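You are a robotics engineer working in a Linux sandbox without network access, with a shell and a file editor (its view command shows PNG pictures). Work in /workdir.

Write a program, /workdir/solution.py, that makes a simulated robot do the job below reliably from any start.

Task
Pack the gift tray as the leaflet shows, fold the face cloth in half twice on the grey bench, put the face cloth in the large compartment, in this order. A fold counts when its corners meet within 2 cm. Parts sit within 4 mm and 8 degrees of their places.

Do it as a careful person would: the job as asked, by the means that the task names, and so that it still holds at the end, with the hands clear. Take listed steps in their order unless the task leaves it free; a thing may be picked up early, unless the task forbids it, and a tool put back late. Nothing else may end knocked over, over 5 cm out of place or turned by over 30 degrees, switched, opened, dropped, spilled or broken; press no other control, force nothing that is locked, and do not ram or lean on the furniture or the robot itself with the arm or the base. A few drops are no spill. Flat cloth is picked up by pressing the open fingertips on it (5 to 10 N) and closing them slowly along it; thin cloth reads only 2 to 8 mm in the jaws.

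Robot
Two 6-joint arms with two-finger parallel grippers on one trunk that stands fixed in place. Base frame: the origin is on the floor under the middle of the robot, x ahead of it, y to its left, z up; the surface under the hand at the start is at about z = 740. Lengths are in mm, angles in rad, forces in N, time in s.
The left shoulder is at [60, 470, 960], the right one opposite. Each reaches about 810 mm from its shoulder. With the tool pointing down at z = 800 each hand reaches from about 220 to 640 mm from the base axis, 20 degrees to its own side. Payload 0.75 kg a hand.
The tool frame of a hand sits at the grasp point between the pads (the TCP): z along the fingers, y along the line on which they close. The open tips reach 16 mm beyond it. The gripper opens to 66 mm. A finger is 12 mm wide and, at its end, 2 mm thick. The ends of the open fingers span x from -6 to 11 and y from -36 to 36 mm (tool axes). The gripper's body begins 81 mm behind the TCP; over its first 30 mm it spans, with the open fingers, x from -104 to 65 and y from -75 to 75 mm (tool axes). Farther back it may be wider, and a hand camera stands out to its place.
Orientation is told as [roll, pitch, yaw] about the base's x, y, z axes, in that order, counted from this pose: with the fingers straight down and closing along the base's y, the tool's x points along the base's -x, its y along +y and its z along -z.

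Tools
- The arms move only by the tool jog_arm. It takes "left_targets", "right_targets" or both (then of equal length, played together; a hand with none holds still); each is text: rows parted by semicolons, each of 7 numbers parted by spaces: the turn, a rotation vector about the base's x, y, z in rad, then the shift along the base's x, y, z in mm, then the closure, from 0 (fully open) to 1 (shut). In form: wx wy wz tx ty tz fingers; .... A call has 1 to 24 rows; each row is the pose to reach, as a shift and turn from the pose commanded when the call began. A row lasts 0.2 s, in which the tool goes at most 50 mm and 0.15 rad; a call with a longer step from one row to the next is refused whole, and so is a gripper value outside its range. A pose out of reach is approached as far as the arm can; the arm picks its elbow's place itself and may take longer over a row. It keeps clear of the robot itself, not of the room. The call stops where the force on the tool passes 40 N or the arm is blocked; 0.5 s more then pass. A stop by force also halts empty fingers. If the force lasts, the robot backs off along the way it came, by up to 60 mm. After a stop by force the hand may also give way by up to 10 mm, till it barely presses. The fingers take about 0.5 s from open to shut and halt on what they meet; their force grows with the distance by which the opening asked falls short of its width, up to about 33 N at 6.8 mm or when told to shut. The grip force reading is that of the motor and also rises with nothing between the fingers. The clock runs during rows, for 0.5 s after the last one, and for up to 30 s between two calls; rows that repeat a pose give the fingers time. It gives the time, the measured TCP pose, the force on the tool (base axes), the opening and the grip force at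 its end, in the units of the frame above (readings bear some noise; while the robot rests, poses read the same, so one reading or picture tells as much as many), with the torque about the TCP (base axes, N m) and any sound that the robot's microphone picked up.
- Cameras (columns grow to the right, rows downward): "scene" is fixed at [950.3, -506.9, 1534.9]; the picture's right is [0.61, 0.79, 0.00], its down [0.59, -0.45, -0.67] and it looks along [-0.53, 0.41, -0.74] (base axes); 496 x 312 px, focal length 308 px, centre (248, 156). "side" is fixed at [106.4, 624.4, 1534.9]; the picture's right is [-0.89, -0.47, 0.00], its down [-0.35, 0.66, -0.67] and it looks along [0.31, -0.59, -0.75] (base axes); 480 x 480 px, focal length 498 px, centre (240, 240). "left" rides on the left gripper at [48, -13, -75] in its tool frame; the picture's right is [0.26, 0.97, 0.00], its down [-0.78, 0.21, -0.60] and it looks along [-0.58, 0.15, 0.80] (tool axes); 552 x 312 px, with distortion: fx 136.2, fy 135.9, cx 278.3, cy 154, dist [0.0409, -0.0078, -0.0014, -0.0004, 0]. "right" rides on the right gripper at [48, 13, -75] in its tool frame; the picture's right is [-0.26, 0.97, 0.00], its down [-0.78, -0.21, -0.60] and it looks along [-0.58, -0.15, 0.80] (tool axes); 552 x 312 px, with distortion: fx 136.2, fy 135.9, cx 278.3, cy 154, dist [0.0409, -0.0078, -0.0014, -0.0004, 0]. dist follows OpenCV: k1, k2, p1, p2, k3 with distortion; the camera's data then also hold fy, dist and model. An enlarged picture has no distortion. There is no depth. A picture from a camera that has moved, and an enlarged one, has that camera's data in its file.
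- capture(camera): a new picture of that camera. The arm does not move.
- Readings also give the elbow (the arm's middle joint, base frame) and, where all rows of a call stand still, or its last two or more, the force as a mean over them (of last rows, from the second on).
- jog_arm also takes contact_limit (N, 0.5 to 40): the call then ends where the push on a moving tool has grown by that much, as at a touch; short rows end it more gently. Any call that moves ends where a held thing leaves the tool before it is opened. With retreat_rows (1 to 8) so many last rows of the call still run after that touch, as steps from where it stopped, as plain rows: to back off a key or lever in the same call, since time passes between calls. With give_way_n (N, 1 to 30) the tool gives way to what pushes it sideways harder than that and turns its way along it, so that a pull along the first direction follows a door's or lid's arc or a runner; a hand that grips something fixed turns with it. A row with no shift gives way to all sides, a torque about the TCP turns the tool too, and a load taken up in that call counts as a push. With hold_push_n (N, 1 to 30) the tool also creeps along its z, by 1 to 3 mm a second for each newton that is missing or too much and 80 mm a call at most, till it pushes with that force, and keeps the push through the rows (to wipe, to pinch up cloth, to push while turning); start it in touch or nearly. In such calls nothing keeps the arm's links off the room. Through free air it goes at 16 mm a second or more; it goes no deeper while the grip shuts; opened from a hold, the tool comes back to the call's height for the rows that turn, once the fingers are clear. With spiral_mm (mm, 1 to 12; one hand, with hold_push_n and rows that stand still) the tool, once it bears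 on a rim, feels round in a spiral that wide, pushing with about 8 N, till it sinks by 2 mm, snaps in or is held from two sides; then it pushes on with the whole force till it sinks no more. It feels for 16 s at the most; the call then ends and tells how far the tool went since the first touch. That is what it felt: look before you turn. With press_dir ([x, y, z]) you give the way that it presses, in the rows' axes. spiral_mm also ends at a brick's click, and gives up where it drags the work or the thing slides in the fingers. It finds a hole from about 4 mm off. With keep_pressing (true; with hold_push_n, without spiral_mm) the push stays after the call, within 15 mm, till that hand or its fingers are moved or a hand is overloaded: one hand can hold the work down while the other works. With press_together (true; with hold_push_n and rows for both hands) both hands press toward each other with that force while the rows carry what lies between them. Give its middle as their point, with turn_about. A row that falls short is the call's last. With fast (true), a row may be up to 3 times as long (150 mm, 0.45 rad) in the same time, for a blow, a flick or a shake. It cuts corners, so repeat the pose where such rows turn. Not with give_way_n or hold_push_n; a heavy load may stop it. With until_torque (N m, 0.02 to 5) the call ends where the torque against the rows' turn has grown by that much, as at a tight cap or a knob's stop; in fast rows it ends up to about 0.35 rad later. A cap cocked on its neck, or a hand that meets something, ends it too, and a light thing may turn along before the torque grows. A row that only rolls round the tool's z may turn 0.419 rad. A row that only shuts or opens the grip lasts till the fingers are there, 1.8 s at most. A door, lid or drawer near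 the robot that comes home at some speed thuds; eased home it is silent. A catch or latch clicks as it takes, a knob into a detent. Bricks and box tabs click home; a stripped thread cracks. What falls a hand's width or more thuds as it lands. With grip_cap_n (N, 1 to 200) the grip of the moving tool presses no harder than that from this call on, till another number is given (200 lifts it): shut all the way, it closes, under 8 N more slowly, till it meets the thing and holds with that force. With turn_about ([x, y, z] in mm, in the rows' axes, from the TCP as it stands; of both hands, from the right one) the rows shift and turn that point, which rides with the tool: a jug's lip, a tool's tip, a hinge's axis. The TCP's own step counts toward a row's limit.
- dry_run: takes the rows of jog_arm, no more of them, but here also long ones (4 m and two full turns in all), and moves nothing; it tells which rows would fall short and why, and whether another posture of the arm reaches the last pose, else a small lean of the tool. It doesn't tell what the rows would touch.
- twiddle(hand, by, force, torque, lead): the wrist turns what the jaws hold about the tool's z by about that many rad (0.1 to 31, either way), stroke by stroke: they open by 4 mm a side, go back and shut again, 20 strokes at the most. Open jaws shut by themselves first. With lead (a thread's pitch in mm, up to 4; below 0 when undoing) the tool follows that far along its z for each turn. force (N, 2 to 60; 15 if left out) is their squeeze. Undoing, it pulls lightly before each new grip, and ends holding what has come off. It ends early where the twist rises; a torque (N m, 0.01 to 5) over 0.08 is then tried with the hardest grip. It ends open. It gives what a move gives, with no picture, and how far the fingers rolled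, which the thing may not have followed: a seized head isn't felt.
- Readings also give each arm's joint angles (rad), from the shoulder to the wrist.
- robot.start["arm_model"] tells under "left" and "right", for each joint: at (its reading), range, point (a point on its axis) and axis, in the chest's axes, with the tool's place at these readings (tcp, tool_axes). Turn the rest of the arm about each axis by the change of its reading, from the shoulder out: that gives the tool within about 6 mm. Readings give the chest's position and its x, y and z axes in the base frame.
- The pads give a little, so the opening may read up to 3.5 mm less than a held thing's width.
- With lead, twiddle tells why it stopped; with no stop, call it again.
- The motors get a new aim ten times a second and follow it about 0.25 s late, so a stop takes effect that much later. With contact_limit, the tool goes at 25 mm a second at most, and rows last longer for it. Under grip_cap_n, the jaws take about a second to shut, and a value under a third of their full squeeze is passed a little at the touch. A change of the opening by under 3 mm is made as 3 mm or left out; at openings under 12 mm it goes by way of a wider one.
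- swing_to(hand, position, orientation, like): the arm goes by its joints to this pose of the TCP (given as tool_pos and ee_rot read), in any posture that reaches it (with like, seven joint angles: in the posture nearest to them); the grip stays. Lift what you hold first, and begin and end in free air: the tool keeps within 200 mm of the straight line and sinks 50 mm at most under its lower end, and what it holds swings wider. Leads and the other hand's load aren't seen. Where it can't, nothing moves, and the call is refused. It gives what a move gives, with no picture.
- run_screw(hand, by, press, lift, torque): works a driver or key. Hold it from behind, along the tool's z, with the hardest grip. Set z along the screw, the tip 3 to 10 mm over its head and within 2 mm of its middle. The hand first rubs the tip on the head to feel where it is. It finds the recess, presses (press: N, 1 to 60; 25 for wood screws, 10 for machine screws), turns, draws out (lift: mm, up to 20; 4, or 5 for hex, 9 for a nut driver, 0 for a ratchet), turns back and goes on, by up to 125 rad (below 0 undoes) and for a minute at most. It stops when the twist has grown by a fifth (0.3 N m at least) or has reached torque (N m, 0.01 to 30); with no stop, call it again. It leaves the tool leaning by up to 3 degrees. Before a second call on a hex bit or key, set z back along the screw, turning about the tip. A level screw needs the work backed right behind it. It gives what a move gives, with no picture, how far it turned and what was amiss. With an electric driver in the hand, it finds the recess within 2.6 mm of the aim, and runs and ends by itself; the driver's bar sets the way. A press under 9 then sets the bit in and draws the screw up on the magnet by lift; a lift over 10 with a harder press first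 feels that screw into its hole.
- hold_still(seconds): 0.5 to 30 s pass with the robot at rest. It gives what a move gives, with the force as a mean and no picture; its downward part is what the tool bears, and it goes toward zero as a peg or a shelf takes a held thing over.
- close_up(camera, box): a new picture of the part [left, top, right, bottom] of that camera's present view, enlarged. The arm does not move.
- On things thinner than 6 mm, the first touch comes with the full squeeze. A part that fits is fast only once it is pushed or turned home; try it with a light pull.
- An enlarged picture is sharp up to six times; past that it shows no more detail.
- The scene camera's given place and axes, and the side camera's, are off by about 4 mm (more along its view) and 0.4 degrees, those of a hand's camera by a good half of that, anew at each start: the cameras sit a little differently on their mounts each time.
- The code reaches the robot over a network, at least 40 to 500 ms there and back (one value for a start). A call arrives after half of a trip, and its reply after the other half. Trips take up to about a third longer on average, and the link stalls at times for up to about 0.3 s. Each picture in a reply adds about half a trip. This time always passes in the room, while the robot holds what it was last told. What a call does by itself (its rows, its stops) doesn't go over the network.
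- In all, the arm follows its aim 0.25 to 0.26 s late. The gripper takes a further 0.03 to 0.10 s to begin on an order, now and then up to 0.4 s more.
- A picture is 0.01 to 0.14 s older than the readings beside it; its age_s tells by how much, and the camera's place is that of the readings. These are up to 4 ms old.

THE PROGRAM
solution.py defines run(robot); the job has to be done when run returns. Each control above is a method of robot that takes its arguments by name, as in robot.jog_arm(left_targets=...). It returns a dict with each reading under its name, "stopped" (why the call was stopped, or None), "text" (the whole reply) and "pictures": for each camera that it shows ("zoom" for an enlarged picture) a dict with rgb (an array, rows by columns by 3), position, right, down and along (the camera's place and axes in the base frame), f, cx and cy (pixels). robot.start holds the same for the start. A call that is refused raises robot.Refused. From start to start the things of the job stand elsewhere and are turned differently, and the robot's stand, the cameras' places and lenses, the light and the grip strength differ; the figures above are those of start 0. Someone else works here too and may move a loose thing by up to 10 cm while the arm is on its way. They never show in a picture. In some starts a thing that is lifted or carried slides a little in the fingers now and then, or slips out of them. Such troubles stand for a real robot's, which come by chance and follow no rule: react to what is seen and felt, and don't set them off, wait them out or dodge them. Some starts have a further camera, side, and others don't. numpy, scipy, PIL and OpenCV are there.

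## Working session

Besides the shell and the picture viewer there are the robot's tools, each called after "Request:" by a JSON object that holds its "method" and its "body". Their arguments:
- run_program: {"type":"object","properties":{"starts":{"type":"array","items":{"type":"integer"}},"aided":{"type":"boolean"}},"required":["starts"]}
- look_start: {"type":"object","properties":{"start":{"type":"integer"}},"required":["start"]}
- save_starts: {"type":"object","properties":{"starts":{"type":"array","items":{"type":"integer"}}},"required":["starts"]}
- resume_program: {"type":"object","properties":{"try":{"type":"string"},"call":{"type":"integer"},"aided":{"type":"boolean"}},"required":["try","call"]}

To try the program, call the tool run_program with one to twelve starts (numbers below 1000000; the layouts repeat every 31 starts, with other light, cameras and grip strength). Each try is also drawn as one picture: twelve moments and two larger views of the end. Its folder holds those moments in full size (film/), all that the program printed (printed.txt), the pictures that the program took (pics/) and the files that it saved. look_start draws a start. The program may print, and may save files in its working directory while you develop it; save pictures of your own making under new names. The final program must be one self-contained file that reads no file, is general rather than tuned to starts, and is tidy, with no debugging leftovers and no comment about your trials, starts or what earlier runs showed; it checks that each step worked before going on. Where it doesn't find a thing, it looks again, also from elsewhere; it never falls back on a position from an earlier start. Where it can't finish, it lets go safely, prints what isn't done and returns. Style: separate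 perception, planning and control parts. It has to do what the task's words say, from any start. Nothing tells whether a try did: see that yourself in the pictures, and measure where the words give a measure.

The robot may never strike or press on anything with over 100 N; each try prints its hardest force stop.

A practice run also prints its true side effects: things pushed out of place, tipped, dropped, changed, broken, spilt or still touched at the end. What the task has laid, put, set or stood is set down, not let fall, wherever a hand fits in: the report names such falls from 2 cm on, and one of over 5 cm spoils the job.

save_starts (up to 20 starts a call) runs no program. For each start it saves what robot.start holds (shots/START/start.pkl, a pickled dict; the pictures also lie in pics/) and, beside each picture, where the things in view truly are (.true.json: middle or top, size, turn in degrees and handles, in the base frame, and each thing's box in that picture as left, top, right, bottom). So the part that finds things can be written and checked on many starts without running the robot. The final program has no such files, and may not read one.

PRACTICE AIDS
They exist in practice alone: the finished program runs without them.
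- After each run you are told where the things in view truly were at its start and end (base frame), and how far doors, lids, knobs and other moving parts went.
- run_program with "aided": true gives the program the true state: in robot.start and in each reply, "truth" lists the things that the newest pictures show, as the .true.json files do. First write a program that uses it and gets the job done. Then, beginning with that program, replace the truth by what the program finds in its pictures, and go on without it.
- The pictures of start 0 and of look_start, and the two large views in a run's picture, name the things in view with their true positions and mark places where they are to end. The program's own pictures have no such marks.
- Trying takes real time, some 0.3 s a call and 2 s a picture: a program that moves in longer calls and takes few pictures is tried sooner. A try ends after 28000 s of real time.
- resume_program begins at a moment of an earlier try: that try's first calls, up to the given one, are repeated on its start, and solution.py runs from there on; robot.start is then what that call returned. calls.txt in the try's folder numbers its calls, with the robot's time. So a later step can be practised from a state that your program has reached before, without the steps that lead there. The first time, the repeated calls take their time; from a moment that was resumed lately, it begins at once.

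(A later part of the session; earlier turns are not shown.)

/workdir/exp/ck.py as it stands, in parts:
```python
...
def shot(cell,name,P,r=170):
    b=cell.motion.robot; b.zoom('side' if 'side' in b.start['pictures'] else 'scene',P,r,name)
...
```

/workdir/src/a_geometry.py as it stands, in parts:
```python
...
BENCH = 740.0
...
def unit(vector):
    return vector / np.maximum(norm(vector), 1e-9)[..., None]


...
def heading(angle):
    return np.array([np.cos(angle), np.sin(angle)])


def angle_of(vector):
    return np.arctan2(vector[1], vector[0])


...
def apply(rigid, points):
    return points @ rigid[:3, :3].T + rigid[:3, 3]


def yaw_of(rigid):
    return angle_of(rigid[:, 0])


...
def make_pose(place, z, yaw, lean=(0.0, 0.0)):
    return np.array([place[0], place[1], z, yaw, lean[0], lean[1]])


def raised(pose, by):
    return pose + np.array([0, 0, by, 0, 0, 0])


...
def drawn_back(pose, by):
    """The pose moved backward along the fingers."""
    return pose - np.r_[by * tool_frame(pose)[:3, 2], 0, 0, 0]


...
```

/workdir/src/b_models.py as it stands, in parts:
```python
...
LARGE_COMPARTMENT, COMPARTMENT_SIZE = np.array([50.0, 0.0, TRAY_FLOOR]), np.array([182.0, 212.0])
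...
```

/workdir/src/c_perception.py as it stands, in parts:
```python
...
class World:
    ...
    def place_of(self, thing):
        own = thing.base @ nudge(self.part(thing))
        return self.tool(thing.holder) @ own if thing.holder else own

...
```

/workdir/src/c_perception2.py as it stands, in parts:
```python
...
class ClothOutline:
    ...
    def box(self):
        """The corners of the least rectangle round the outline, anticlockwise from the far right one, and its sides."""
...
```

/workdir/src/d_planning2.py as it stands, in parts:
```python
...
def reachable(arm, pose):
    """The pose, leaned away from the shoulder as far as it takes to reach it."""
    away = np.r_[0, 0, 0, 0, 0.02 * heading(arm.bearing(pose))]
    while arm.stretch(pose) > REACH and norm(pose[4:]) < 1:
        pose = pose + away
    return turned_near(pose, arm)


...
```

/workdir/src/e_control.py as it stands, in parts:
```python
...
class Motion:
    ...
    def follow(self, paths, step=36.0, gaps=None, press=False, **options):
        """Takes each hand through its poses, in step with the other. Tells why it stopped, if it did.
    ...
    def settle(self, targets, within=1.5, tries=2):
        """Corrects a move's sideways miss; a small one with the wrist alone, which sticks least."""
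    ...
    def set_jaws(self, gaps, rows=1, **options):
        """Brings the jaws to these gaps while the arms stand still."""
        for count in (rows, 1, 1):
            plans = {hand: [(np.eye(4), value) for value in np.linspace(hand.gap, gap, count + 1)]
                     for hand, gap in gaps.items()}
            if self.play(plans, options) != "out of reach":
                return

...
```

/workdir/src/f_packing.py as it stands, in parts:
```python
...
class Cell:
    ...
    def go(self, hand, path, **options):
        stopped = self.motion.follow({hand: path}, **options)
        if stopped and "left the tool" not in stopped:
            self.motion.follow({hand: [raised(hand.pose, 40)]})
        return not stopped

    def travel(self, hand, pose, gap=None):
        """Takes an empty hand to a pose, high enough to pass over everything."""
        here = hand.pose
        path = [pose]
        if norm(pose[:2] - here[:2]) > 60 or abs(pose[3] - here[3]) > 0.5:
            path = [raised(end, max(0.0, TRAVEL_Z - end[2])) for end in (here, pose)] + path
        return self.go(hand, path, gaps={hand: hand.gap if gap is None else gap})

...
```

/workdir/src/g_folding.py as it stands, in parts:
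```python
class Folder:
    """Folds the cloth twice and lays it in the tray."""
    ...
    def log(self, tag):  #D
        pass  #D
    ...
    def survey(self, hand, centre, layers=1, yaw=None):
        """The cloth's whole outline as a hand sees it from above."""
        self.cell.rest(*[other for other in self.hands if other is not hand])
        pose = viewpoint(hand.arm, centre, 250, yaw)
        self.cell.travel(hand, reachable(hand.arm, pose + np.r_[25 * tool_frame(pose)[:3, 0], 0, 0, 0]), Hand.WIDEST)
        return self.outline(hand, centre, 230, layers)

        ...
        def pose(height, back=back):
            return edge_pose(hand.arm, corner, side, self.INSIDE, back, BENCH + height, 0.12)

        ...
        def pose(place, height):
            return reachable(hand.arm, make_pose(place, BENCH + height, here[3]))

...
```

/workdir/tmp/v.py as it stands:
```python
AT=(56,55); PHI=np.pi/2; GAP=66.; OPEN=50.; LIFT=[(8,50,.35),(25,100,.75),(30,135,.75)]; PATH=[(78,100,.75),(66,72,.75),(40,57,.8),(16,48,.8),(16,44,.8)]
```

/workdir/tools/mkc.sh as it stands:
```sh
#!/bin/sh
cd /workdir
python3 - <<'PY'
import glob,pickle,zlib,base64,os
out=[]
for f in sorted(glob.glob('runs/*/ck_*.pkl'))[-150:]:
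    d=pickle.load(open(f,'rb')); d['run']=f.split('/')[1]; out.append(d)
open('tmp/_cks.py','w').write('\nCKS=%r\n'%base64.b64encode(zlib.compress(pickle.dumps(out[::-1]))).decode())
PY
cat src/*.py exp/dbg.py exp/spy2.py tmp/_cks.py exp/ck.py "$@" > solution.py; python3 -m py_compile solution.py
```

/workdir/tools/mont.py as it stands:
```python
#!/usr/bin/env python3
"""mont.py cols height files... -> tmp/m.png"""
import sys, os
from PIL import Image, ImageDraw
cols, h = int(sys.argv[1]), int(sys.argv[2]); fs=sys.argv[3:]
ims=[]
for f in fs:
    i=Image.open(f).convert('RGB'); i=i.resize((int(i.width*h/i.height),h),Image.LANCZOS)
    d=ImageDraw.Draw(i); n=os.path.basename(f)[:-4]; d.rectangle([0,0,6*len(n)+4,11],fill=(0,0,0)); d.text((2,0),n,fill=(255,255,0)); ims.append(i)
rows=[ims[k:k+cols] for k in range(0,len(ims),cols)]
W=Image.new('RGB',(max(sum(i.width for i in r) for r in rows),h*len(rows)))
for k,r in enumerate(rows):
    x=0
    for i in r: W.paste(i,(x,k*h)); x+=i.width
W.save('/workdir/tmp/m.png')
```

```bash
cd /workdir; cat src/d_planning.py; cat exp/f2.py exp/g1.py exp/dbg.py exp/spy2.py exp/ck.py; cat tools/show.sh tools/sh2.sh
```

```text
# ======================================================================== planning

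WORK_AREA = (np.array([235.0, -640.0]), np.array([700.0, 640.0]))
REACH = 588.0
CARRY_HEIGHT = 40.0
TRAVEL_Z = BENCH + 125
GRIP_HEIGHT = {DISH: 8.5, RACK: 13.0, SOAP: 7.0, LIGHT: 10.0}
RELEASE_HEIGHT = {DISH: 2.0, RACK: 5.0, SOAP: 1.5, LIGHT: 1.5}
SEAT_DEPTH = {DISH: 7.5, RACK: 15.0, SOAP: 0.0, LIGHT: 7.5}
GRIPPER_BODY = block((-104, 65), (-75, 75), (-111, -81))
RESTING = {"left": make_pose((300, 250), 1020, 0.0, (0.15, 0)), "right": make_pose((300, -290), 1020, 0.0, (0.15, 0))}


def lookouts(hand):
    """Poses from which a hand's camera sees its side of the bench."""
    rest = RESTING[hand]
    side = np.sign(rest[1])
    return [rest, rest + [0, 0, 20, 0, 0.4, 0], make_pose((330, 470 * side), 1040, 0.0, (0.35, 0)),
            make_pose((340, 110 * side), 1000, 0.0, (0.4, -0.2 * side))]


def turned_near(pose, arm):
    """The pose with its yaw counted so that the wrist need not wind round."""
    bearing = arm.bearing(pose)
    return np.r_[pose[:3], bearing + wrap(pose[3] - bearing), pose[4:]]


def viewpoint(arm, place, distance, yaw=None):
    """The most upright pose in which a hand's camera has a place on the bench in clear view."""
    bearing = arm.bearing(place)
    for lean in np.arange(0, 1.0, 0.04):
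        pose = drawn_back(make_pose(place, BENCH, bearing if yaw is None else yaw, lean * heading(bearing)), distance)
        pose[:3] -= (36 - 0.1 * distance) * tool_frame(pose)[:3, 0]
        if arm.stretch(pose) <= REACH:
            break
    return turned_near(pose, arm)


def strain(arm, pose, far):
    """How awkward a pose near the bench is. The gripper should stay short of x = far, where the leaflet leans."""
    body = apply(tool_frame(pose), GRIPPER_BODY)
    winding = abs(wrap(pose[3] - arm.bearing(pose)))
    if arm.stretch(pose) > REACH or body[:, 2].min() < BENCH + 35 or winding > 2.7:
        return np.inf
    return norm(pose[4:]) + 0.1 * winding + max(0.0, (body[:, 0] - 0.5 * (body[:, 2] - BENCH)).max() - far) / 40


def best_pose(arm, place, z, yaws, far, present, sideways=(0.0,)):
    """The least awkward pose at a place that has one of the yaws and leans about its closing line, and its strain.

    Of two that are about as good, it is the one nearer to the present pose.
    """
    choices = []
    for yaw, lean, side in itertools.product(yaws, np.arange(-0.9, 0.91, 0.05), sideways):
        pose = turned_near(make_pose(place, z, yaw, lean * heading(yaw) + side * heading(yaw + np.pi / 2)), arm)
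        choices.append((strain(arm, pose, far) + 4 * abs(side), pose))
    cost, pose = min(choices, key=lambda choice: choice[0] + 0.03 * abs(choice[1][3] - present[3]))
    return pose, cost


def grasp_pose(arm, shape, place, far, present):
    """Where the fingers take a part across its width, and the pose's strain."""
    yaws = np.arange(12) * np.pi / 6 if shape is LIGHT else yaw_of(place) + np.array([0, np.pi])
    return best_pose(arm, place[:2, 3], place[2, 3] + GRIP_HEIGHT[shape], yaws, far, present, (0, -0.1, 0.1, -0.2, 0.2))


def finger_room(pose, width, gap, obstacles):
    """How far the nearest obstacle point is from the space in which the fingers close from gap to width."""
    x, y, z = apply(inverse(tool_frame(pose)), obstacles).T
    rise = FINGERTIPS[2] - z
    return np.max([-rise, abs(x - FINGERTIPS[0]) - 5 - 0.27 * rise, width / 2 - 2 - abs(y),
                   abs(y) - gap / 2 - 2.2 - 0.47 * rise], axis=0).min()


def cramped_grasp(arm, shape, place, gap, obstacles):
    """Where the fingers take a part that lies, maybe tilted, among obstacles, and the pose's strain."""
    lean = -unit(place[:2, 2]) * min(tilt_of(place), 0.5)
    yaws = np.arange(12) * np.pi / 6 if shape is LIGHT else yaw_of(place) + np.array([0, np.pi])
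    shifts = [0] if shape is LIGHT else shape.size[0] * np.array([0, -0.22, 0.22])
    choices = []
    for yaw, shift, height in itertools.product(yaws, shifts, (GRIP_HEIGHT[shape], shape.size[2] - 5.5)):
        spot = apply(place, np.array([shift, 0, height]))
        pose = turned_near(make_pose(spot, spot[2], yaw, lean), arm)
        room = finger_room(pose, shape.size[1], gap, obstacles)
        choices.append((strain(arm, pose, np.inf) + max(0.0, 3 - room) / 3 + abs(shift) / 60 + height / 50, pose))
    cost, pose = min(choices, key=lambda choice: choice[0])
    return pose, cost


def placing_pose(arm, held, goal, yaws):
    """The pose that brings a held part to its goal, turned by that one of the yaws which suits the arm best."""
    poses = [pose_of(goal @ level_frame(0, 0, 0, yaw) @ inverse(held), arm.bearing(goal[:2, 3])) for yaw in yaws]
    return min(poses, key=lambda pose: abs(pose[3] - arm.bearing(pose)) + max(0.0, arm.stretch(pose) - REACH) / 5)


def relay_goal(giver, taker, shape, held, clutter, front):
    """A free place on the bench at which one arm can set a held part down and the other can take it."""
    choices = []
    for x, y, yaw in itertools.product(front + np.arange(0, 200, 12), np.arange(-168, 169, 14), np.radians([90, 110, 70, 130, 50])):
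        reach = norm(np.array([x, y]) - taker.shoulder[:2])
        if reach > REACH + 70:
            continue
        goal = level_frame(x, y, BENCH, yaw)
        local = abs(apply(inverse(goal), clutter)[:, :2]) - shape.size[:2] / 2 - [0, 14]
        room = min(norm(np.maximum(local, 0)).min(initial=35), 35)
        pose = placing_pose(giver, held, goal, (0, np.pi))
        if room > 3 and giver.stretch(pose) <= REACH:
            edge = max(0.0, front + 22 + abs(heading(yaw)[0]) * shape.size[0] / 2 - x)
            choices.append((max(0.0, reach - REACH + 8) / 30 + (35 - room) ** 2 / 250 + edge / 40
                            + 0.3 * abs(yaw - np.pi / 2) + reach / 2000, goal))
    if not choices:
        raise Trouble("no free place between the arms")
    return min(choices, key=lambda choice: choice[0])[1]


def carry_path(start, end, lift, tall, radius, front):
    """Poses from above start to above end that keep low, going round tall things where that is not far.

    lift is the fingertips' height over the held part's foot; tall holds points on the tops of tall things.
    """
    def sampled(via):
        corners = np.array([start[:2], via, end[:2]])
        lengths = np.r_[0, np.cumsum(norm(np.diff(corners, axis=0)) + 1e-6)]
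        along = np.linspace(0, lengths[-1], int(lengths[-1] / 28) + 2)
        places = np.array([np.interp(along, lengths, column) for column in corners.T]).T
        gaps = norm(places[:, None] - tall[:, :2]) - radius
        return places, (tall[:, 2] + 12 - 2 * np.maximum(gaps, 0)).max(axis=1, initial=BENCH + CARRY_HEIGHT)

    middle = (start[:2] + end[:2]) / 2
    vias = [np.maximum(middle + [dx, dy], [front + 10, -np.inf]) for dx in range(-150, 91, 30) for dy in (-50, 0, 50)]
    places, heights = min((sampled(via) for via in [middle, *vias]), key=lambda route: (
        norm(np.diff(route[0], axis=0)).sum() + 3 * (route[1] - BENCH - CARRY_HEIGHT).sum()))
    shares = np.linspace(0, 1, len(places))[:, None]
    return list(np.c_[places, heights + lift, start[3:] + shares * (end[3:] - start[3:])])
@staged
def run(cell,stage):
    f=Folder(cell); L,R=cell.left,cell.right; m=cell.motion
    C=np.array([x for x in m.robot.truth if x['name']=='face cloth'][0]['own_corners'])[:,:2].mean(0)
    o=f.survey(R,C+[-68,68],4,0.); c,s=o.box(); print('BOX',s); f.log('TWICE')
    k=c[0]; P=k.at(*AT); mid=k.at(s[1]/2,s[0]/2); yaw=k.yaw-np.pi/2; TURN=PHI-np.pi/2
    p=reachable(R.arm,make_pose(P,BENCH+50,yaw+TURN)); cell.travel(R,p,66); m.settle({R:p},2)
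    f.pinch(R,p,GAP,(0.,-4.,-8.)); shot(cell,'pinch',(*mid,760),120)
    tray=cell.world.place_of(cell.tray); off=turn(UP*(yaw_of(tray)-yaw))[:2,:2]@(P-mid); G=apply(tray,LARGE_COMPARTMENT)[:2]+off
    st=R.pose[:2]; ty=yaw_of(tray)
    def at(P,y,*S): return [reachable(R.arm,make_pose(P+a*heading(y+PHI),BENCH+z,y+TURN,-l*heading(y+PHI))) for a,z,l in S]
    cell.go(R,at(st,yaw,*LIFT),step=14); f.log('up')
    cell.go(R,at(G,ty,(PATH[0][0],LIFT[-1][1],LIFT[-1][2])),step=26); f.log('over'); shot(cell,'over',(*G,800),140); 
    cell.go(R,at(G,ty,*PATH),step=12); f.log('low'); shot(cell,'low',(*G,760),140)
    m.set_jaws({R:OPEN},rows=6); f.log('open')
    cell.go(R,[drawn_back(R.pose,25),raised(drawn_back(R.pose,40),50)],step=14); shot(cell,'end',(*G,760),140); f.log('END')
@staged
def run(cell,stage):
    f=Folder(cell); L,R=cell.left,cell.right; p=Packer(cell)
    try:
        if stage is None:
            cell.calibrate_cameras(); cell.survey_tray(); p.run(); cell.rest(L,R); ck_dump(cell,'packed')
        if stage=='hem':
            if f.fold_once(): f.folds=1
            else: f.let_go()
        if stage in('once','twice'): f.folds=1+(stage=='twice'); f.centre=f.site-[68,68*(f.folds-1)]
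        f.run(); shot(cell,'end',apply(cell.world.place_of(cell.tray),np.zeros(3)),190)
        if stage is None: p.run()
        print('ALL DONE')
    except Trouble as t: print('TROUBLE',t)
    cell.withdraw(); f.log('END')
_log=Folder.log
def _log2(s,tag):
    _log(s,tag)
    if tag=='HEM': ck_dump(s.cell,'hem')
    if tag in('STATE1','STATE2','FAILED','pair','hung'):
        c=[x for x in s.motion.robot.truth or [] if x['name']=='face cloth']
        shot(s.cell,tag,c[0]['centre'] if c else (*(s.site if s.centre is None else s.centre),760),260 if tag in('FAILED','hung') else 200)
Folder.log=_log2
def _after(name,stage):
    g=getattr(Folder,name)
    def h(s,*a):
        r=g(s,*a)
        if r: ck_dump(s.cell,stage)
        return r
    setattr(Folder,name,h)
_after('fold_once','once'); _after('fold_twice','twice')


# ---- experiment helpers
import sys, time, pickle
from PIL import Image
np.set_printoptions(precision=2, suppress=True, linewidth=200)
D = np.radians
LIMIT = [750, 1700]
class Spy:
    """wraps robot: logs calls, keeps truth"""
    def __init__(s, robot):
        s.r = robot; s.start = robot.start; s.Refused = robot.Refused; s.n = 0; s.truth = robot.start.get('truth'); s.log = []; s.t = robot.start.get('t', 0); s.t0 = time.time(); s.last = robot.start
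    def __getattr__(s, name):
        def f(**k):
            if s.n > LIMIT[0] or time.time() - s.t0 > LIMIT[1]: raise RuntimeError('debug limit')
            r = getattr(s.r, name)(**k); s.n += 1
            if r.get('truth'): s.truth = r['truth']
            if 't' in r: s.t = r['t']
            if 'left_tool_pos' in r: s.last = r
            s.log.append((s.n, name, k, {a: b for a, b in r.items() if a != 'pictures'}))
            if r.get('stopped'): print('STOP', s.n, r['stopped'])
            for l in r.get('text','').split('\n'):
                if 'out of reach' in l or 'short' in l or 'sound' in l: print('NOTE', s.n, l[:200])
            return r
        return f
    def thing(s, name, k=0): return [x for x in s.truth if x['name'] == name][k]
    def zoom(s, cam, P, radius, name):
        c = s.start['pictures'][cam]
        d = np.array(P) - c['position']; z = d @ c['along']
        u = c['cx'] + c['f'] * (d @ c['right']) / z; v = c['cy'] + c['f'] * (d @ c['down']) / z; r = c['f'] * radius / z
        H, W = c['rgb'].shape[:2]
        p = s.close_up(camera=cam, box=[float(x) for x in (max(0, u - r), max(0, v - r), min(W, u + r), min(H, v + r))])['pictures']['zoom']
        Image.fromarray(p['rgb']).save('z%03d_%s.png' % (s.n, name))
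    def done(s):
        pickle.dump(s.log, open('log.pkl', 'wb')); print('real %.0f sim %.0f' % (time.time() - s.t0, s.t)); sys.stdout.flush()
class FakeWorld:
    def __init__(s, start, model):
        s.arms = {h: Arm(model[h], np.array([0, 0, 960.])) for h in HANDS}; s.joints = {}; s.openings = {}
    def joint_offsets(s, h): return np.zeros(6)
    def tool(s, h): return s.arms[h].tool_at(s.joints[h])
_look=Eyes.look
def _spy_look(self,camera,points=None,margin=12):
    v=_look(self,camera,points,margin); v.n=self.robot.n; v.truth=self.robot.truth; return v
Eyes.look=_spy_look
def _draw(w,view,ths,mean,k=2):
    im=cv2.resize((255*(view.rgb/255).clip(0,1)**.7).astype(np.uint8),None,fx=k,fy=k,interpolation=cv2.INTER_CUBIC)
    for P,u,n,o,*_ in w.edges(view,ths,mean,.5):
        for a,b in zip(u,o): cv2.circle(im,(int((a[0]*k+k/2-.5)*8),int((a[1]*k+k/2-.5)*8)),9,(0,255,0) if abs(b)<1 else (255,255,0) if abs(b)<1.5 else (255,0,0),-1,cv2.LINE_AA,3)
    return im
_fit=World.fit; _cnt=[0]; FITS=[]
def _spy_fit(self,view,things,reaches,guess=None):
    m,S,q=_fit(self,view,things,reaches,guess); c=m-self.belief.mean; _cnt[0]+=1
    txt=''
    for t in things:
        if t.shape is FINGERS or not view.truth: continue
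        own=t.base@nudge(self.part(t,m)); P=self.arms[t.holder].tool_at(self.joints[t.holder]+self.joint_offsets(t.holder,m))@own if t.holder else own
        cen=apply(P,np.array([0,0,t.shape.size[2]/2])); tr=[np.array(x['centre']) for x in view.truth if x['name']==t.shape.name]
        if tr: txt+=' err %s'%(cen-min(tr,key=lambda x:norm(x-cen))).round(1)
    print('   fit n%d %s %s q=%s surprise %.0f%s'%(view.n,view.camera,[t.shape.name[-5:] for t in things],np.round(q,2),c@np.linalg.solve(self.belief.spread,c),txt)); sys.stdout.flush()
    Image.fromarray(_draw(self,view,things,m)).save('f%03d_%03d.jpg'%(view.n,_cnt[0]),quality=88)
    FITS.append((view.n,view.camera,view.focal,view.centre,[(t.shape.name,T,t.holder) for t,T in zip(things,self.to_camera(view,things,m))],self.edges(view,things,m,1),q))
    return m,S,q
World.fit=_spy_fit

# ---- checkpoints
def ck_dump(cell,stage):
    b=cell.motion.robot; w=cell.world; r=cell.motion.call('hold_still',seconds=0.5)
    names=[k for k in w.belief.blocks if not isinstance(k,Thing)]; idx=np.concatenate([w.belief.blocks[k] for k in names+[cell.tray]])
    s={k:v for k,v in b.start.items() if k not in('text','truth')}; s['pictures']={k:{a:(c.shape if a=='rgb' else c) for a,c in p.items()} for k,p in s['pictures'].items()}
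    d=dict(t=r['t'],j=list(r['right_joint angles']),stage=stage,start=s,names=names,mean=w.belief.mean[idx],spread=w.belief.spread[np.ix_(idx,idx)],tray=cell.tray.base,
        contents=[(t.shape.name,p) for t,p in cell.tray.contents.items()],hands={n:(h.lead,h.gap,h.pressing) for n,h in cell.motion.hands.items()},n=b.n)
    pickle.dump(d,open('ck_%s.pkl'%stage,'wb')); print('CHECKPOINT',stage,'own call',b.n,'t',r['t']); sys.stdout.flush()
def ck_load(robot):
    import base64,zlib
    now=robot.start; all_=pickle.loads(zlib.decompress(base64.b64decode(CKS)))
    d=min(all_,key=lambda d:abs(d['t']-now.get('t',0))+100*norm(np.array(d['j'])-now['right_joint angles']) if 't' in now else 0)
    b=Spy(robot); s=d['start']
    for p in s['pictures'].values(): p['rgb']=np.zeros(p['rgb'],np.uint8)
    b.start=s; cell=Cell(b); w=cell.world
    for h in cell.motion.hands.values(): h.read(now); h.lead,h.gap,h.pressing=d['hands'][h.name]
    w.belief=Belief()
    for k in d['names']+[cell.tray]: w.belief.fade(k,0,np.zeros(6))
    w.belief.mean,w.belief.spread=d['mean'],d['spread']; cell.tray.base=d['tray']
    shapes={x.name:x for x in(DISH,RACK,SOAP,LIGHT)}
    for n,p in d['contents']: cell.tray.contents[Thing(shapes[n])]=p
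    print('RESUMED',d['run'],d['stage'],d['t'],now.get('t'))
    return b,cell,d['stage']
def _cor(s,tag=''):
    b=s.motion.robot; l=b.last; c=[x for x in b.truth or [] if x['name']=='face cloth']; txt=''
    if c:
        C=np.array(c[0]['own_corners']); txt='%s %s %s'%(C.astype(int).tolist(),c[0]['lies_open'],c[0]['top_z'])
        d=norm(C[:,None,:2]-C[:,:2])
        if d.max()<90: o=np.argsort(C[:,2]); txt='%s rel %s %s %s SPREAD %.0f'%(C[o[0]].astype(int).tolist(),(C[o[1:]]-C[o[0]]).astype(int).tolist(),c[0]['lies_open'],c[0]['top_z'],d.max())
    print('%-8s n%d t%.0f'%(tag,b.n,b.t),txt,*['| %s %s o%.1f Fz%.0f'%(h.name[0],h.pose.round(1)[:3],h.opening,l[h.name+'_wrist_force'][2]) for h in s.hands[::-1] if h.pose[2]<1000 or h.opening<30]); sys.stdout.flush()
Folder.log=_cor
def shot(cell,name,P,r=170):
    b=cell.motion.robot; b.zoom('side' if 'side' in b.start['pictures'] else 'scene',P,r,name)
_outline=Folder.outline
def _spy_outline(s,hand,centre,radius,layers=1):
    keep=[]; look=s.eyes.look
    s.eyes.look=lambda *a,**k:(keep.append(look(*a,**k)),keep[-1])[1]
    try: o=_outline(s,hand,centre,radius,layers)
    finally: del s.eyes.look
    v=keep[0]; cam=s.world.camera(v); n=s.motion.robot.n
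    pickle.dump((v.rgb.round().clip(0,255).astype(np.uint8),cam,v.focal,v.centre,v.truth),open('v%03d_%s.pkl'%(n,hand.name),'wb'))
    plan=Plan(centre-radius,centre+radius,radius/150); z=BENCH+LAYER*(layers+.5)/2
    im=np.nan_to_num(plan.drawn(v,cam,v.rgb,z)); im=np.ascontiguousarray((255*(im/255).clip(0,1)**.7).astype(np.uint8)[:300,:300])
    for p,cl in zip(o.points,o.clear): im[tuple(((p-plan.low)/plan.cell).round().astype(int)[::-1].clip(0,299))]=(255,255,0) if cl else (255,0,0)
    for c in [x for x in v.truth or [] if x['name']=='face cloth']:
        for k,p in enumerate(c['own_corners']): cv2.circle(im,tuple(int(a) for a in (p[:2]-plan.low)/plan.cell),3,(255,0,0) if k>1 else (0,255,0),1)
    raw=cv2.resize((255*(v.rgb/255).clip(0,1)**.7).astype(np.uint8),(531,300))
    Image.fromarray(np.hstack([im.transpose(1,0,2)[::-1,::-1],raw])).save('o%03d_%s.jpg'%(n,hand.name),quality=90)
    return o
Folder.outline=_spy_outline
def staged(f):
    def run(robot):
        sys.stdout=open('out.txt','w')
        if robot.start.get('t',0)>1 or 'arm_model' not in robot.start: b,cell,stage=ck_load(robot)
        else: b=Spy(robot); cell=Cell(b); stage=None
        try: f(cell,stage)
        except Exception:
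            import traceback; traceback.print_exc(file=sys.stdout)
        pickle.dump(FITS,open('fits.pkl','wb')); b.done()
    return run
#!/bin/sh
cd /workdir; r=${1:-$(ls -d runs/* | tail -1)}; sed -n '/CHECKPOINT packed\|RESUMED/,$p' $r/out.txt | sed 's/np.float64//g; s/array//g; s/\([0-9]\.[0-9][0-9]\)[0-9]*/\1/g' | cut -c1-250
#!/bin/sh
# sh2.sh run [grep -v pattern]
cd /workdir; cat runs/$1/out.txt | sed 's/np.float64//g; s/array//g; s/\([0-9]\.[0-9]\)[0-9]*/\1/g; s/  */ /g' | cut -c1-${W:-200}
```

```bash
cd /workdir; cat > exp/f4.py <<'EOF'
@staged
def run(cell,stage):
    f=Folder(cell); L,R=cell.left,cell.right; m=cell.motion
    C=np.array([x for x in m.robot.truth if x['name']=='face cloth'][0]['own_corners'])[:,:2].mean(0)
    o=f.survey(L,C+[-68,68],4,0.); c,s=o.box(); print('BOX',s); f.log('TWICE')
    S=(c[1].place+c[2].place)/2; out=unit(c[1].place-c[0].place); yaw=angle_of(out)-np.pi/2
    def P(a,z,l): return reachable(L.arm,make_pose(S+a*out,BENCH+z,yaw,-l*out))
    a0=OUT-GAP/2*np.cos(LEAN); z0=GAP/2*np.sin(LEAN)
    p=P(a0,z0+35,LEAN); cell.travel(L,p,GAP); m.settle({L:p},2)
    for h in (2,-3,-7):
        m.follow({L:[P(a0,z0+h,LEAN)]},step=8,press=True); f.log('down')
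        if L.pose[2]-BENCH-z0-h>4: break
    shot(cell,'down',(*S,750),90)
    m.follow({L:[P(a0-SH,z0+h+DZ,LEAN2)]},step=SH/8+.01 if LEAN2==LEAN else 290*(LEAN2-LEAN)/8,press=True,gaps={L:10.}); m.set_jaws({L:0.},rows=2); f.log('pinched'); shot(cell,'pinch',(*S,750),90)
    cell.go(L,[P(*k) for k in UPP],step=14); f.log('up'); shot(cell,'up',(*(S+40*out),790),130)
    cell.go(L,[P(*k) for k in DOWN],step=12); f.log('low'); shot(cell,'low',(*(S+80*out),760),130)
    m.set_jaws({L:OPEN},rows=6); f.log('open')
    cell.go(L,[drawn_back(L.pose,25),raised(drawn_back(L.pose,40),50)],step=14); shot(cell,'end',(*(S+80*out),760),130); f.log('END')
EOF
echo "GAP=48.; OUT=6.; LEAN=.35; LEAN2=.7; SH=15.; DZ=0.; OPEN=36.; UPP=[(0,40,.7),(40,90,.7)]; DOWN=[(90,50,.7),(120,24,.7),(150,20,.7)]" > tmp/v.py; tools/mkc.sh exp/f4.py tmp/v.py
```

```text
(no output)
```

Request:
{"method": "resume_program", "body": {"try": "023_start14", "call": 417, "aided": true}}

```text
start 14: the program ran to its end; ended at 565 s after 18 calls; force stops 0; side effects: none; picture: runs/033_start14/film.png
truly, at the start (base frame, mm): soap dish middle [422.0, 76.0, 749.0], turned -70.0 degrees; slatted rack middle [348.0, 407.0, 751.0], turned -141.0 degrees; guest soap middle [583.0, 315.0, 751.0], turned 39.0 degrees; tea light middle [414.0, 229.0, 752.0], turned -108.0 degrees; tea light middle [451.0, 541.0, 752.0], turned 50.0 degrees; face cloth middle [582.0, 5.0, 763.0], its own corners [[588.0, 81.0, 746.0], [537.0, -3.0, 743.0], [613.0, -132.0, 743.0], [651.0, 85.0, 744.0]], 31% lying open; grey bench top [682.0, -2.0, 740.0], turned -90.0 degrees; large compartment top [527.0, -302.0, 744.0], turned -90.0 degrees; gift tray middle [477.0, -302.0, 754.0], turned -90.0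 degrees
truly, at the end (base frame, mm): soap dish middle [372.0, -302.0, 753.0], turned -90.0 degrees; slatted rack middle [374.0, -301.0, 759.0], turned 90.0 degrees; guest soap middle [373.0, -302.0, 782.0], turned -90.0 degrees; tea light middle [373.0, -382.0, 756.0], turned -140.0 degrees; tea light middle [374.0, -221.0, 756.0], turned -9.0 degrees; face cloth middle [397.0, 152.0, 752.0], its own corners [[459.0, 95.0, 762.0], [453.0, 80.0, 743.0], [454.0, 75.0, 748.0], [455.0, 75.0, 754.0]], 27% lying open; grey bench top [682.0, -2.0, 740.0], turned -90.0 degrees; large compartment top [517.0, -301.0, 744.0], turned -90.0 degrees; gift tray middle [467.0, -301.0, 754.0], turned -90.0 degrees
```

```bash
cd /workdir; tools/show.sh; r=$(ls -d runs/* | tail -1); python3 tools/mont.py 3 460 $r/z*.png
```

```text
RESUMED 023_start14 twice 535.0 535.0
BOX [146.37 146.31]
TWICE    n3 t543 [432, -100, 743] rel [[1, -6, 5], [3, -6, 10], [-1, 7, 20]] 0.27 777.0 SPREAD 14 | l [332.1  -4.1 991.7] o64.4 Fz4 | r [ 298.6 -291.5 1034.4] o29.8 Fz-0
down     n5 t547 [432, -100, 743] rel [[1, -6, 5], [3, -6, 10], [-1, 7, 20]] 0.27 777.0 SPREAD 14 | l [378.6  28.  750.5] o47.3 Fz3 | r [ 298.6 -291.5 1034.4] o29.8 Fz-0
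down     n6 t548 [432, -100, 743] rel [[1, -6, 5], [3, -6, 10], [-1, 7, 20]] 0.27 778.0 SPREAD 14 | l [378.4  27.8 746.4] o47.3 Fz5 | r [ 298.6 -291.5 1034.4] o29.8 Fz-1
down     n7 t549 [432, -100, 743] rel [[1, -6, 5], [3, -6, 10], [-1, 7, 20]] 0.27 778.0 SPREAD 14 | l [379.   28.4 745.9] o47.1 Fz10 | r [ 298.6 -291.5 1034.4] o29.8 Fz-0
STOP 9 stopped in row 8 (left hand): the held thing left the tool; the commanded pose is now the measured one
pinched  n10 t553 [432, -102, 743] rel [[1, -5, 5], [3, -6, 10], [0, 7, 20]] 0.25 776.0 SPREAD 13 | l [380.   10.8 748.7] o8.8 Fz2 | r [ 298.6 -291.5 1034.7] o29.8 Fz2
up       n12 t556 [440, 14, 743] rel [[2, -5, 4], [3, -7, 10], [5, 10, 18]] 0.18 850.0 SPREAD 17 | l [384.7  87.6 825.9] o8.8 Fz-5 | r [ 299.  -291.2 1034.7] o29.8 Fz2
low      n14 t560 [452, 79, 743] rel [[1, -5, 5], [3, -6, 11], [7, 14, 19]] 0.25 789.0 SPREAD 20 | l [401.1 194.4 766.1] o8.8 Fz-4 | r [ 298.6 -291.5 1034.1] o29.8 Fz1
open     n16 t563 [453, 80, 743] rel [[1, -5, 5], [2, -5, 11], [6, 15, 19]] 0.26 778.0 SPREAD 21 | l [398.9 196.6 765.4] o35.9 Fz-4 | r [ 298.6 -291.5 1034.1] o29.8 Fz-0
END      n18 t565 [453, 80, 743] rel [[1, -5, 5], [2, -5, 11], [6, 15, 19]] 0.27 775.0 SPREAD 21 | l [403.2 220.3 844.6] o35.9 Fz-5 | r [ 298.6 -291.5 1034.1] o29.8 Fz2
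real 103 sim 565
```

View /workdir/tmp/m.png

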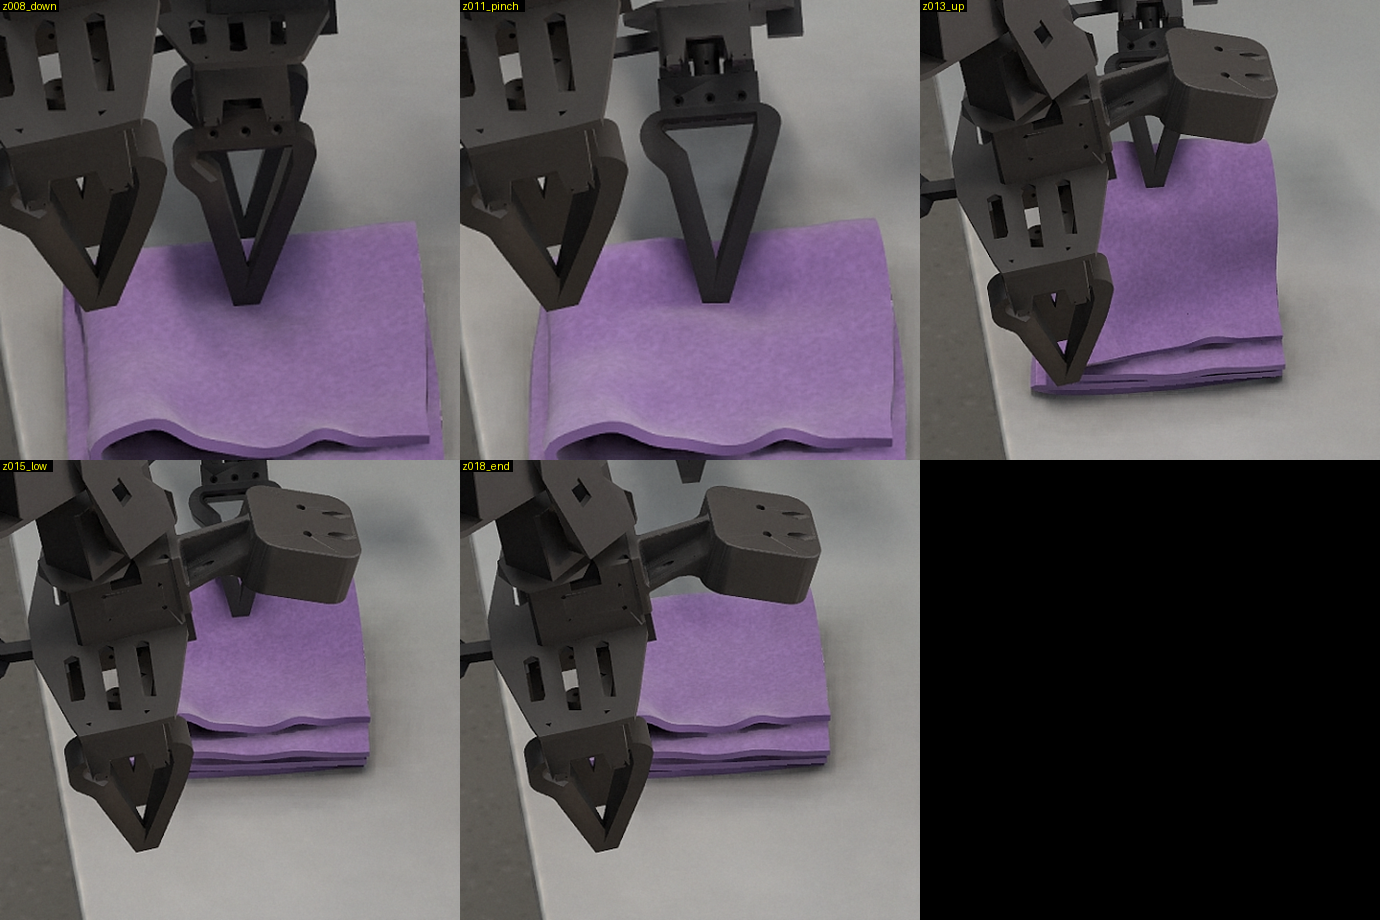

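```bash
cd /workdir; cat > exp/f5.py <<'EOF'
@staged
def run(cell,stage):
    f=Folder(cell); L,R=cell.left,cell.right; m=cell.motion
    C=np.array([x for x in m.robot.truth if x['name']=='face cloth'][0]['own_corners'])[:,:2].mean(0)
    o=f.survey(R,C+[-68,68],4,0.); c,s=o.box(); print('BOX',s,[k.place for k in c]); f.log('TWICE')
    S=c[3].place+AL*(c[2].place-c[3].place); fw=angle_of(c[0].place-c[3].place)
    def PP(S,fw,a,z,l): return reachable(R.arm,make_pose(S+a*heading(fw),BENCH+z,fw-np.pi/2,l*heading(fw)))
    P=lambda *k:PP(S,fw,*k)
    a0=-OUT+GAP/2*np.cos(LEAN); z0=GAP/2*np.sin(LEAN)
    p=P(a0,z0+35,LEAN); cell.travel(R,p,GAP); m.settle({R:p},2)
    for h in (2,-3,-7):
        m.follow({R:[P(a0,z0+h,LEAN)]},step=8,press=True); f.log('down')
        if R.pose[2]-BENCH-z0-h>4: break
    shot(cell,'down',(*S,750),90)
    m.follow({R:[P(a0+SH,z0+h+DZ,LEAN2)]},step=SH/8+.01 if LEAN2==LEAN else 290*(LEAN2-LEAN)/8,press=True,gaps={R:10.}); m.set_jaws({R:0.},rows=2); f.log('pinched'); shot(cell,'pinch',(*S,750),90)
    tray=cell.world.place_of(cell.tray); tf=yaw_of(tray)+np.pi/2; G=apply(tray,LARGE_COMPARTMENT)[:2]+(a0+SH-s[0]/2)*heading(tf)+(AL-.5)*s[1]*heading(tf+np.pi/2)
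    Q=lambda *k:PP(G,tf,*k)
    cell.go(R,[P(a0+SH+a,z,l) for a,z,l in UPP],step=14); f.log('up'); shot(cell,'up',(*S,790),150)
    cell.go(R,[Q(*OVER)],step=24); f.log('over'); shot(cell,'over',(*Q(*OVER)[:2],790),150)
    cell.go(R,[Q(*k) for k in DOWN],step=14); f.log('low'); shot(cell,'low',(*(G+50*heading(tf)),760),150)
    m.set_jaws({R:OPEN},rows=6); f.log('open')
    cell.go(R,[drawn_back(R.pose,35),raised(drawn_back(R.pose,50),50)],step=14); shot(cell,'end',(*(G+50*heading(tf)),760),150); f.log('END')
EOF
echo "AL=.5; GAP=48.; OUT=2.; LEAN=.35; LEAN2=.6; SH=17.; DZ=0.; OPEN=32.; UPP=[(0,40,.6),(10,140,.6)]; OVER=(175,135,.6); DOWN=[(130,100,.6),(70,55,.6),(30,30,.55),(0,22,.45)]" > tmp/v.py; tools/mkc.sh exp/f5.py tmp/v.py
```

```text
(no output)
```

Request:
{"method": "resume_program", "body": {"try": "023_start14", "call": 417, "aided": true}}

```text
start 14: the program ran to its end; ended at 575 s after 23 calls; force stops 0; side effects: none; picture: runs/034_start14/film.png
truly, at the start (base frame, mm): soap dish middle [422.0, 76.0, 749.0], turned -70.0 degrees; slatted rack middle [348.0, 407.0, 751.0], turned -141.0 degrees; guest soap middle [583.0, 315.0, 751.0], turned 39.0 degrees; tea light middle [414.0, 229.0, 752.0], turned -108.0 degrees; tea light middle [451.0, 541.0, 752.0], turned 50.0 degrees; face cloth middle [582.0, 5.0, 763.0], its own corners [[588.0, 81.0, 746.0], [537.0, -3.0, 743.0], [613.0, -132.0, 743.0], [651.0, 85.0, 744.0]], 31% lying open; grey bench top [682.0, -2.0, 740.0], turned -90.0 degrees; large compartment top [527.0, -302.0, 744.0], turned -90.0 degrees; gift tray middle [477.0, -302.0, 754.0], turned -90.0 degrees
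truly, at the end (base frame, mm): soap dish middle [372.0, -302.0, 753.0], turned -90.0 degrees; slatted rack middle [374.0, -301.0, 759.0], turned 90.0 degrees; guest soap middle [373.0, -302.0, 782.0], turned -90.0 degrees; tea light middle [373.0, -382.0, 756.0], turned -140.0 degrees; tea light middle [374.0, -221.0, 756.0], turned -9.0 degrees; face cloth middle [519.0, -291.0, 757.0], its own corners [[583.0, -242.0, 765.0], [569.0, -210.0, 747.0], [588.0, -225.0, 748.0], [591.0, -227.0, 753.0]], 27% lying open; grey bench top [682.0, -2.0, 740.0], turned -90.0 degrees; large compartment top [517.0, -301.0, 744.0], turned -90.0 degrees; gift tray middle [467.0, -301.0, 754.0], turned -90.0 degrees
```

```bash
cd /workdir; tools/show.sh; r=$(ls -d runs/* | tail -1); python3 tools/mont.py 3 460 $r/z*.png
```

```text
RESUMED 023_start14 twice 535.0 535.0
BOX [146.74 147.9 ] [([ 442.53, -108.95]), ([457.03,  38.24]), ([311.  ,  52.63]), ([296.5 , -94.56])]
TWICE    n4 t545 [432, -100, 743] rel [[1, -6, 5], [3, -6, 10], [-1, 7, 20]] 0.27 777.0 SPREAD 14 | l [ 304.1  246.1 1039.6] o29.8 Fz1 | r [343.7 -37.5 981.6] o66.0 Fz-2
down     n8 t553 [432, -100, 743] rel [[1, -6, 5], [3, -6, 10], [-1, 7, 20]] 0.27 778.0 SPREAD 14 | l [ 303.9  247.4 1039.6] o29.8 Fz1 | r [328.6 -22.3 753.1] o46.9 Fz3
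down     n9 t554 [432, -100, 743] rel [[1, -5, 5], [2, -6, 10], [-2, 8, 20]] 0.26 778.0 SPREAD 15 | l [ 303.7  247.6 1039.3] o29.8 Fz-0 | r [329.8 -18.8 752.4] o46.6 Fz9
NOTE 11 right hand out of reach, approached as far as the arm can: row 3 (row 3: joint 6 at its end (1 is at the shoulder); short by 4.0 mm and 0.07 rad)
pinched  n12 t557 [431, -100, 743] rel [[1, -6, 5], [2, -6, 10], [-1, 9, 20]] 0.24 778.0 SPREAD 15 | l [ 303.6  247.7 1040. ] o29.8 Fz-0 | r [336.2 -16.5 753.5] o10.5 Fz3
NOTE 14 right hand out of reach, approached as far as the arm can: row 1 (row 1: joint 6 at its end (1 is at the shoulder); short by 8.0 mm and 0.05 rad)
up       n15 t560 [423, -101, 743] rel [[1, -5, 5], [2, -6, 10], [-1, 10, 20]] 0.23 810.0 SPREAD 16 | l [ 303.6  247.7 1040. ] o29.8 Fz0 | r [334.8 -18.1 784.8] o10.4 Fz-3
over     n17 t565 [565, -155, 743] rel [[17, 5, 15], [21, 8, 22], [14, 17, 48]] 0.12 902.0 SPREAD 22 | l [ 303.5  247.7 1040.3] o29.8 Fz0 | r [ 520.9 -155.5  880. ] o9.2 Fz-0
low      n19 t570 [570, -209, 747] rel [[18, -15, 1], [21, -18, 6], [13, -32, 18]] 0.26 789.0 SPREAD 35 | l [ 303.1  248.2 1041. ] o29.8 Fz-0 | r [ 521.7 -332.1  762.4] o8.7 Fz-2
open     n21 t572 [569, -210, 747] rel [[19, -15, 1], [22, -17, 6], [14, -32, 18]] 0.27 787.0 SPREAD 35 | l [ 303.1  248.2 1041. ] o29.8 Fz-0 | r [ 521.1 -334.6  761.2] o32.1 Fz-3
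END      n23 t574 [569, -210, 747] rel [[19, -15, 1], [22, -17, 6], [14, -32, 18]] 0.27 787.0 SPREAD 35 | l [ 303.6  248.6 1041. ] o29.8 Fz0 | r [ 521.5 -353.4  853.3] o32.1 Fz-5
real 145 sim 574
```

View /workdir/tmp/m.png

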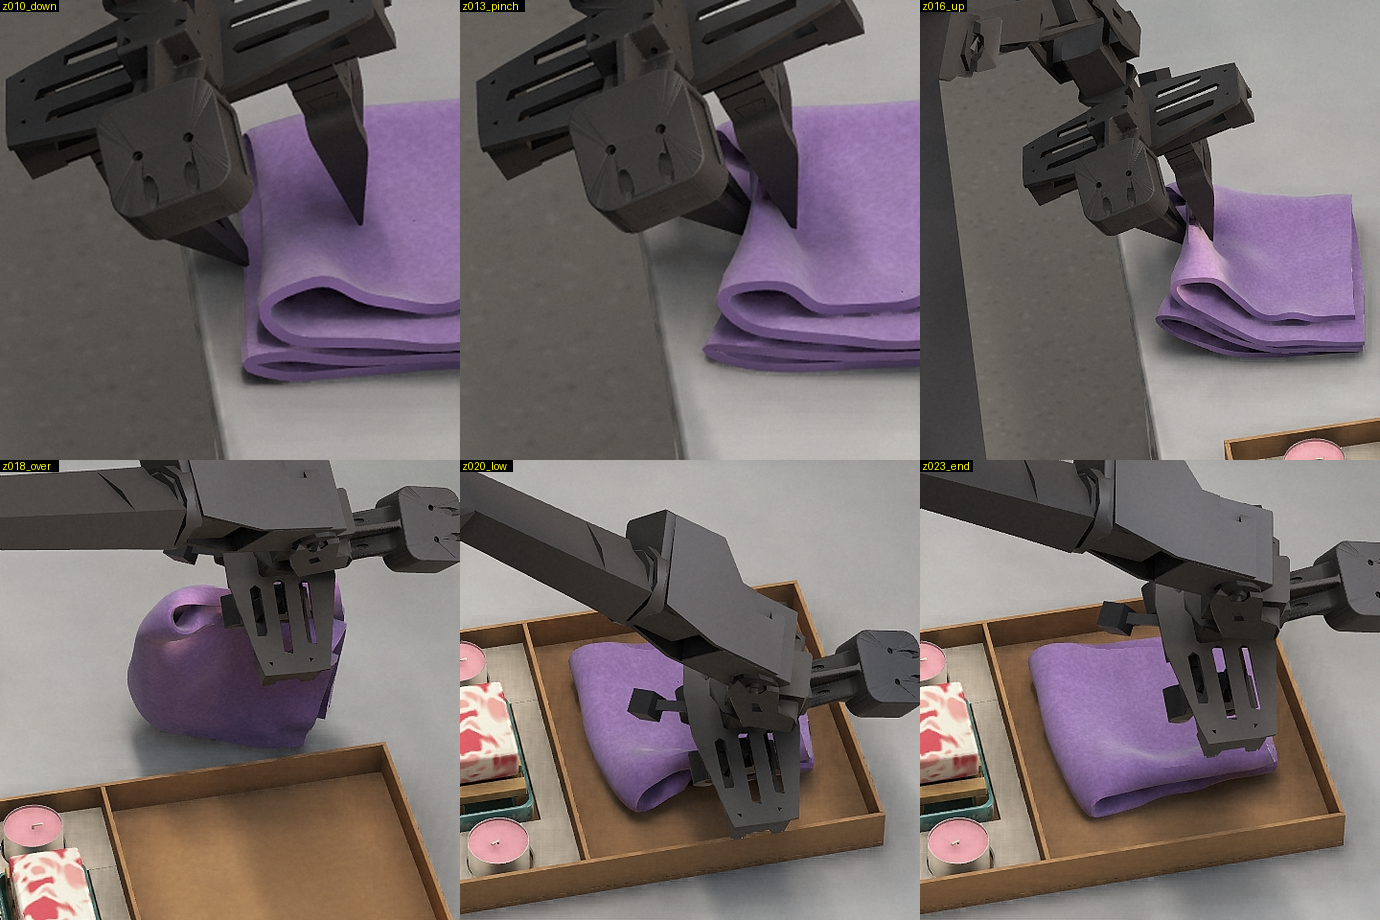

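```bash
cd /workdir; cat > exp/f4.py <<'EOF'
@staged
def run(cell,stage):
    f=Folder(cell); L,R=cell.left,cell.right; m=cell.motion
    S=np.array([383.,45.]); out=heading(np.pi/2-.1); yaw=angle_of(out)-np.pi/2
    def P(a,z,l): return reachable(L.arm,make_pose(S+a*out,BENCH+z,yaw,-l*out))
    a0=OUT-GAP/2*np.cos(LEAN); z0=GAP/2*np.sin(LEAN)
    p=P(a0,z0+35,LEAN); cell.travel(L,p,GAP); m.settle({L:p},2)
    for h in (0,-4,-8):
        m.follow({L:[P(a0,z0+h,LEAN)]},step=10,press=True); f.log('down')
        if L.pose[2]-BENCH-z0-h>4: break
    if PUSH: a0-=PUSH; m.follow({L:[P(a0,z0+h+2,LEAN)]},step=5,press=True); f.log('push')
    N=7; ks=np.arange(1,N+1)/N; gs=GAP+(12-GAP)*ks; ls=LEAN+(LEAN2-LEAN)*ks
    m.follow({L:[P(a0-SH*k,g/2*np.sin(l)+h+DZ*k,l) for k,g,l in zip(ks,gs,ls)]},step=30,press=True,gaps={L:12.}); m.set_jaws({L:0.},rows=2); f.log('pinched'); shot(cell,'pinch',(*S,750),100)
    cell.go(L,[P(-25,22,FL),P(30,22,FL)],step=16); f.log('drag')
    cell.go(L,[P(20,100,.6),P(0,170,.6)],step=22); f.log('hang'); shot(cell,'hang',(*S,820),130)
    cell.go(L,[P(10,130,.6),P(70,85,.6),P(130,35,FL),P(160,22,FL)],step=18); f.log('low')
    m.set_jaws({L:32.},rows=4)
    cell.go(L,[drawn_back(L.pose,25),raised(drawn_back(L.pose,40),50)],step=20); shot(cell,'end',(*(S+100*out),760),130); f.log('END')
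EOF
echo "GAP=48.; OUT=6.; LEAN=.4; LEAN2=.6; SH=25.; DZ=2.; PUSH=0; FL=.45" > tmp/v.py; tools/mkc.sh exp/f4.py tmp/v.py
```

```text
(no output)
```

Request:
{"method": "resume_program", "body": {"try": "023_start14", "call": 417, "aided": true}}

```text
start 14: the program ran to its end; ended at 563 s after 16 calls; force stops 0; side effects: none; picture: runs/035_start14/film.png
truly, at the start (base frame, mm): soap dish middle [422.0, 76.0, 749.0], turned -70.0 degrees; slatted rack middle [348.0, 407.0, 751.0], turned -141.0 degrees; guest soap middle [583.0, 315.0, 751.0], turned 39.0 degrees; tea light middle [414.0, 229.0, 752.0], turned -108.0 degrees; tea light middle [451.0, 541.0, 752.0], turned 50.0 degrees; face cloth middle [582.0, 5.0, 763.0], its own corners [[588.0, 81.0, 746.0], [537.0, -3.0, 743.0], [613.0, -132.0, 743.0], [651.0, 85.0, 744.0]], 31% lying open; grey bench top [682.0, -2.0, 740.0], turned -90.0 degrees; large compartment top [527.0, -302.0, 744.0], turned -90.0 degrees; gift tray middle [477.0, -302.0, 754.0], turned -90.0 degrees
truly, at the end (base frame, mm): soap dish middle [372.0, -302.0, 753.0], turned -90.0 degrees; slatted rack middle [374.0, -301.0, 759.0], turned 90.0 degrees; guest soap middle [373.0, -302.0, 782.0], turned -90.0 degrees; tea light middle [373.0, -382.0, 756.0], turned -140.0 degrees; tea light middle [374.0, -221.0, 756.0], turned -9.0 degrees; face cloth middle [396.0, 162.0, 752.0], its own corners [[462.0, 105.0, 762.0], [450.0, 95.0, 743.0], [455.0, 87.0, 747.0], [451.0, 82.0, 750.0]], 27% lying open; grey bench top [682.0, -2.0, 740.0], turned -90.0 degrees; large compartment top [517.0, -301.0, 744.0], turned -90.0 degrees; gift tray middle [467.0, -301.0, 754.0], turned -90.0 degrees
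```

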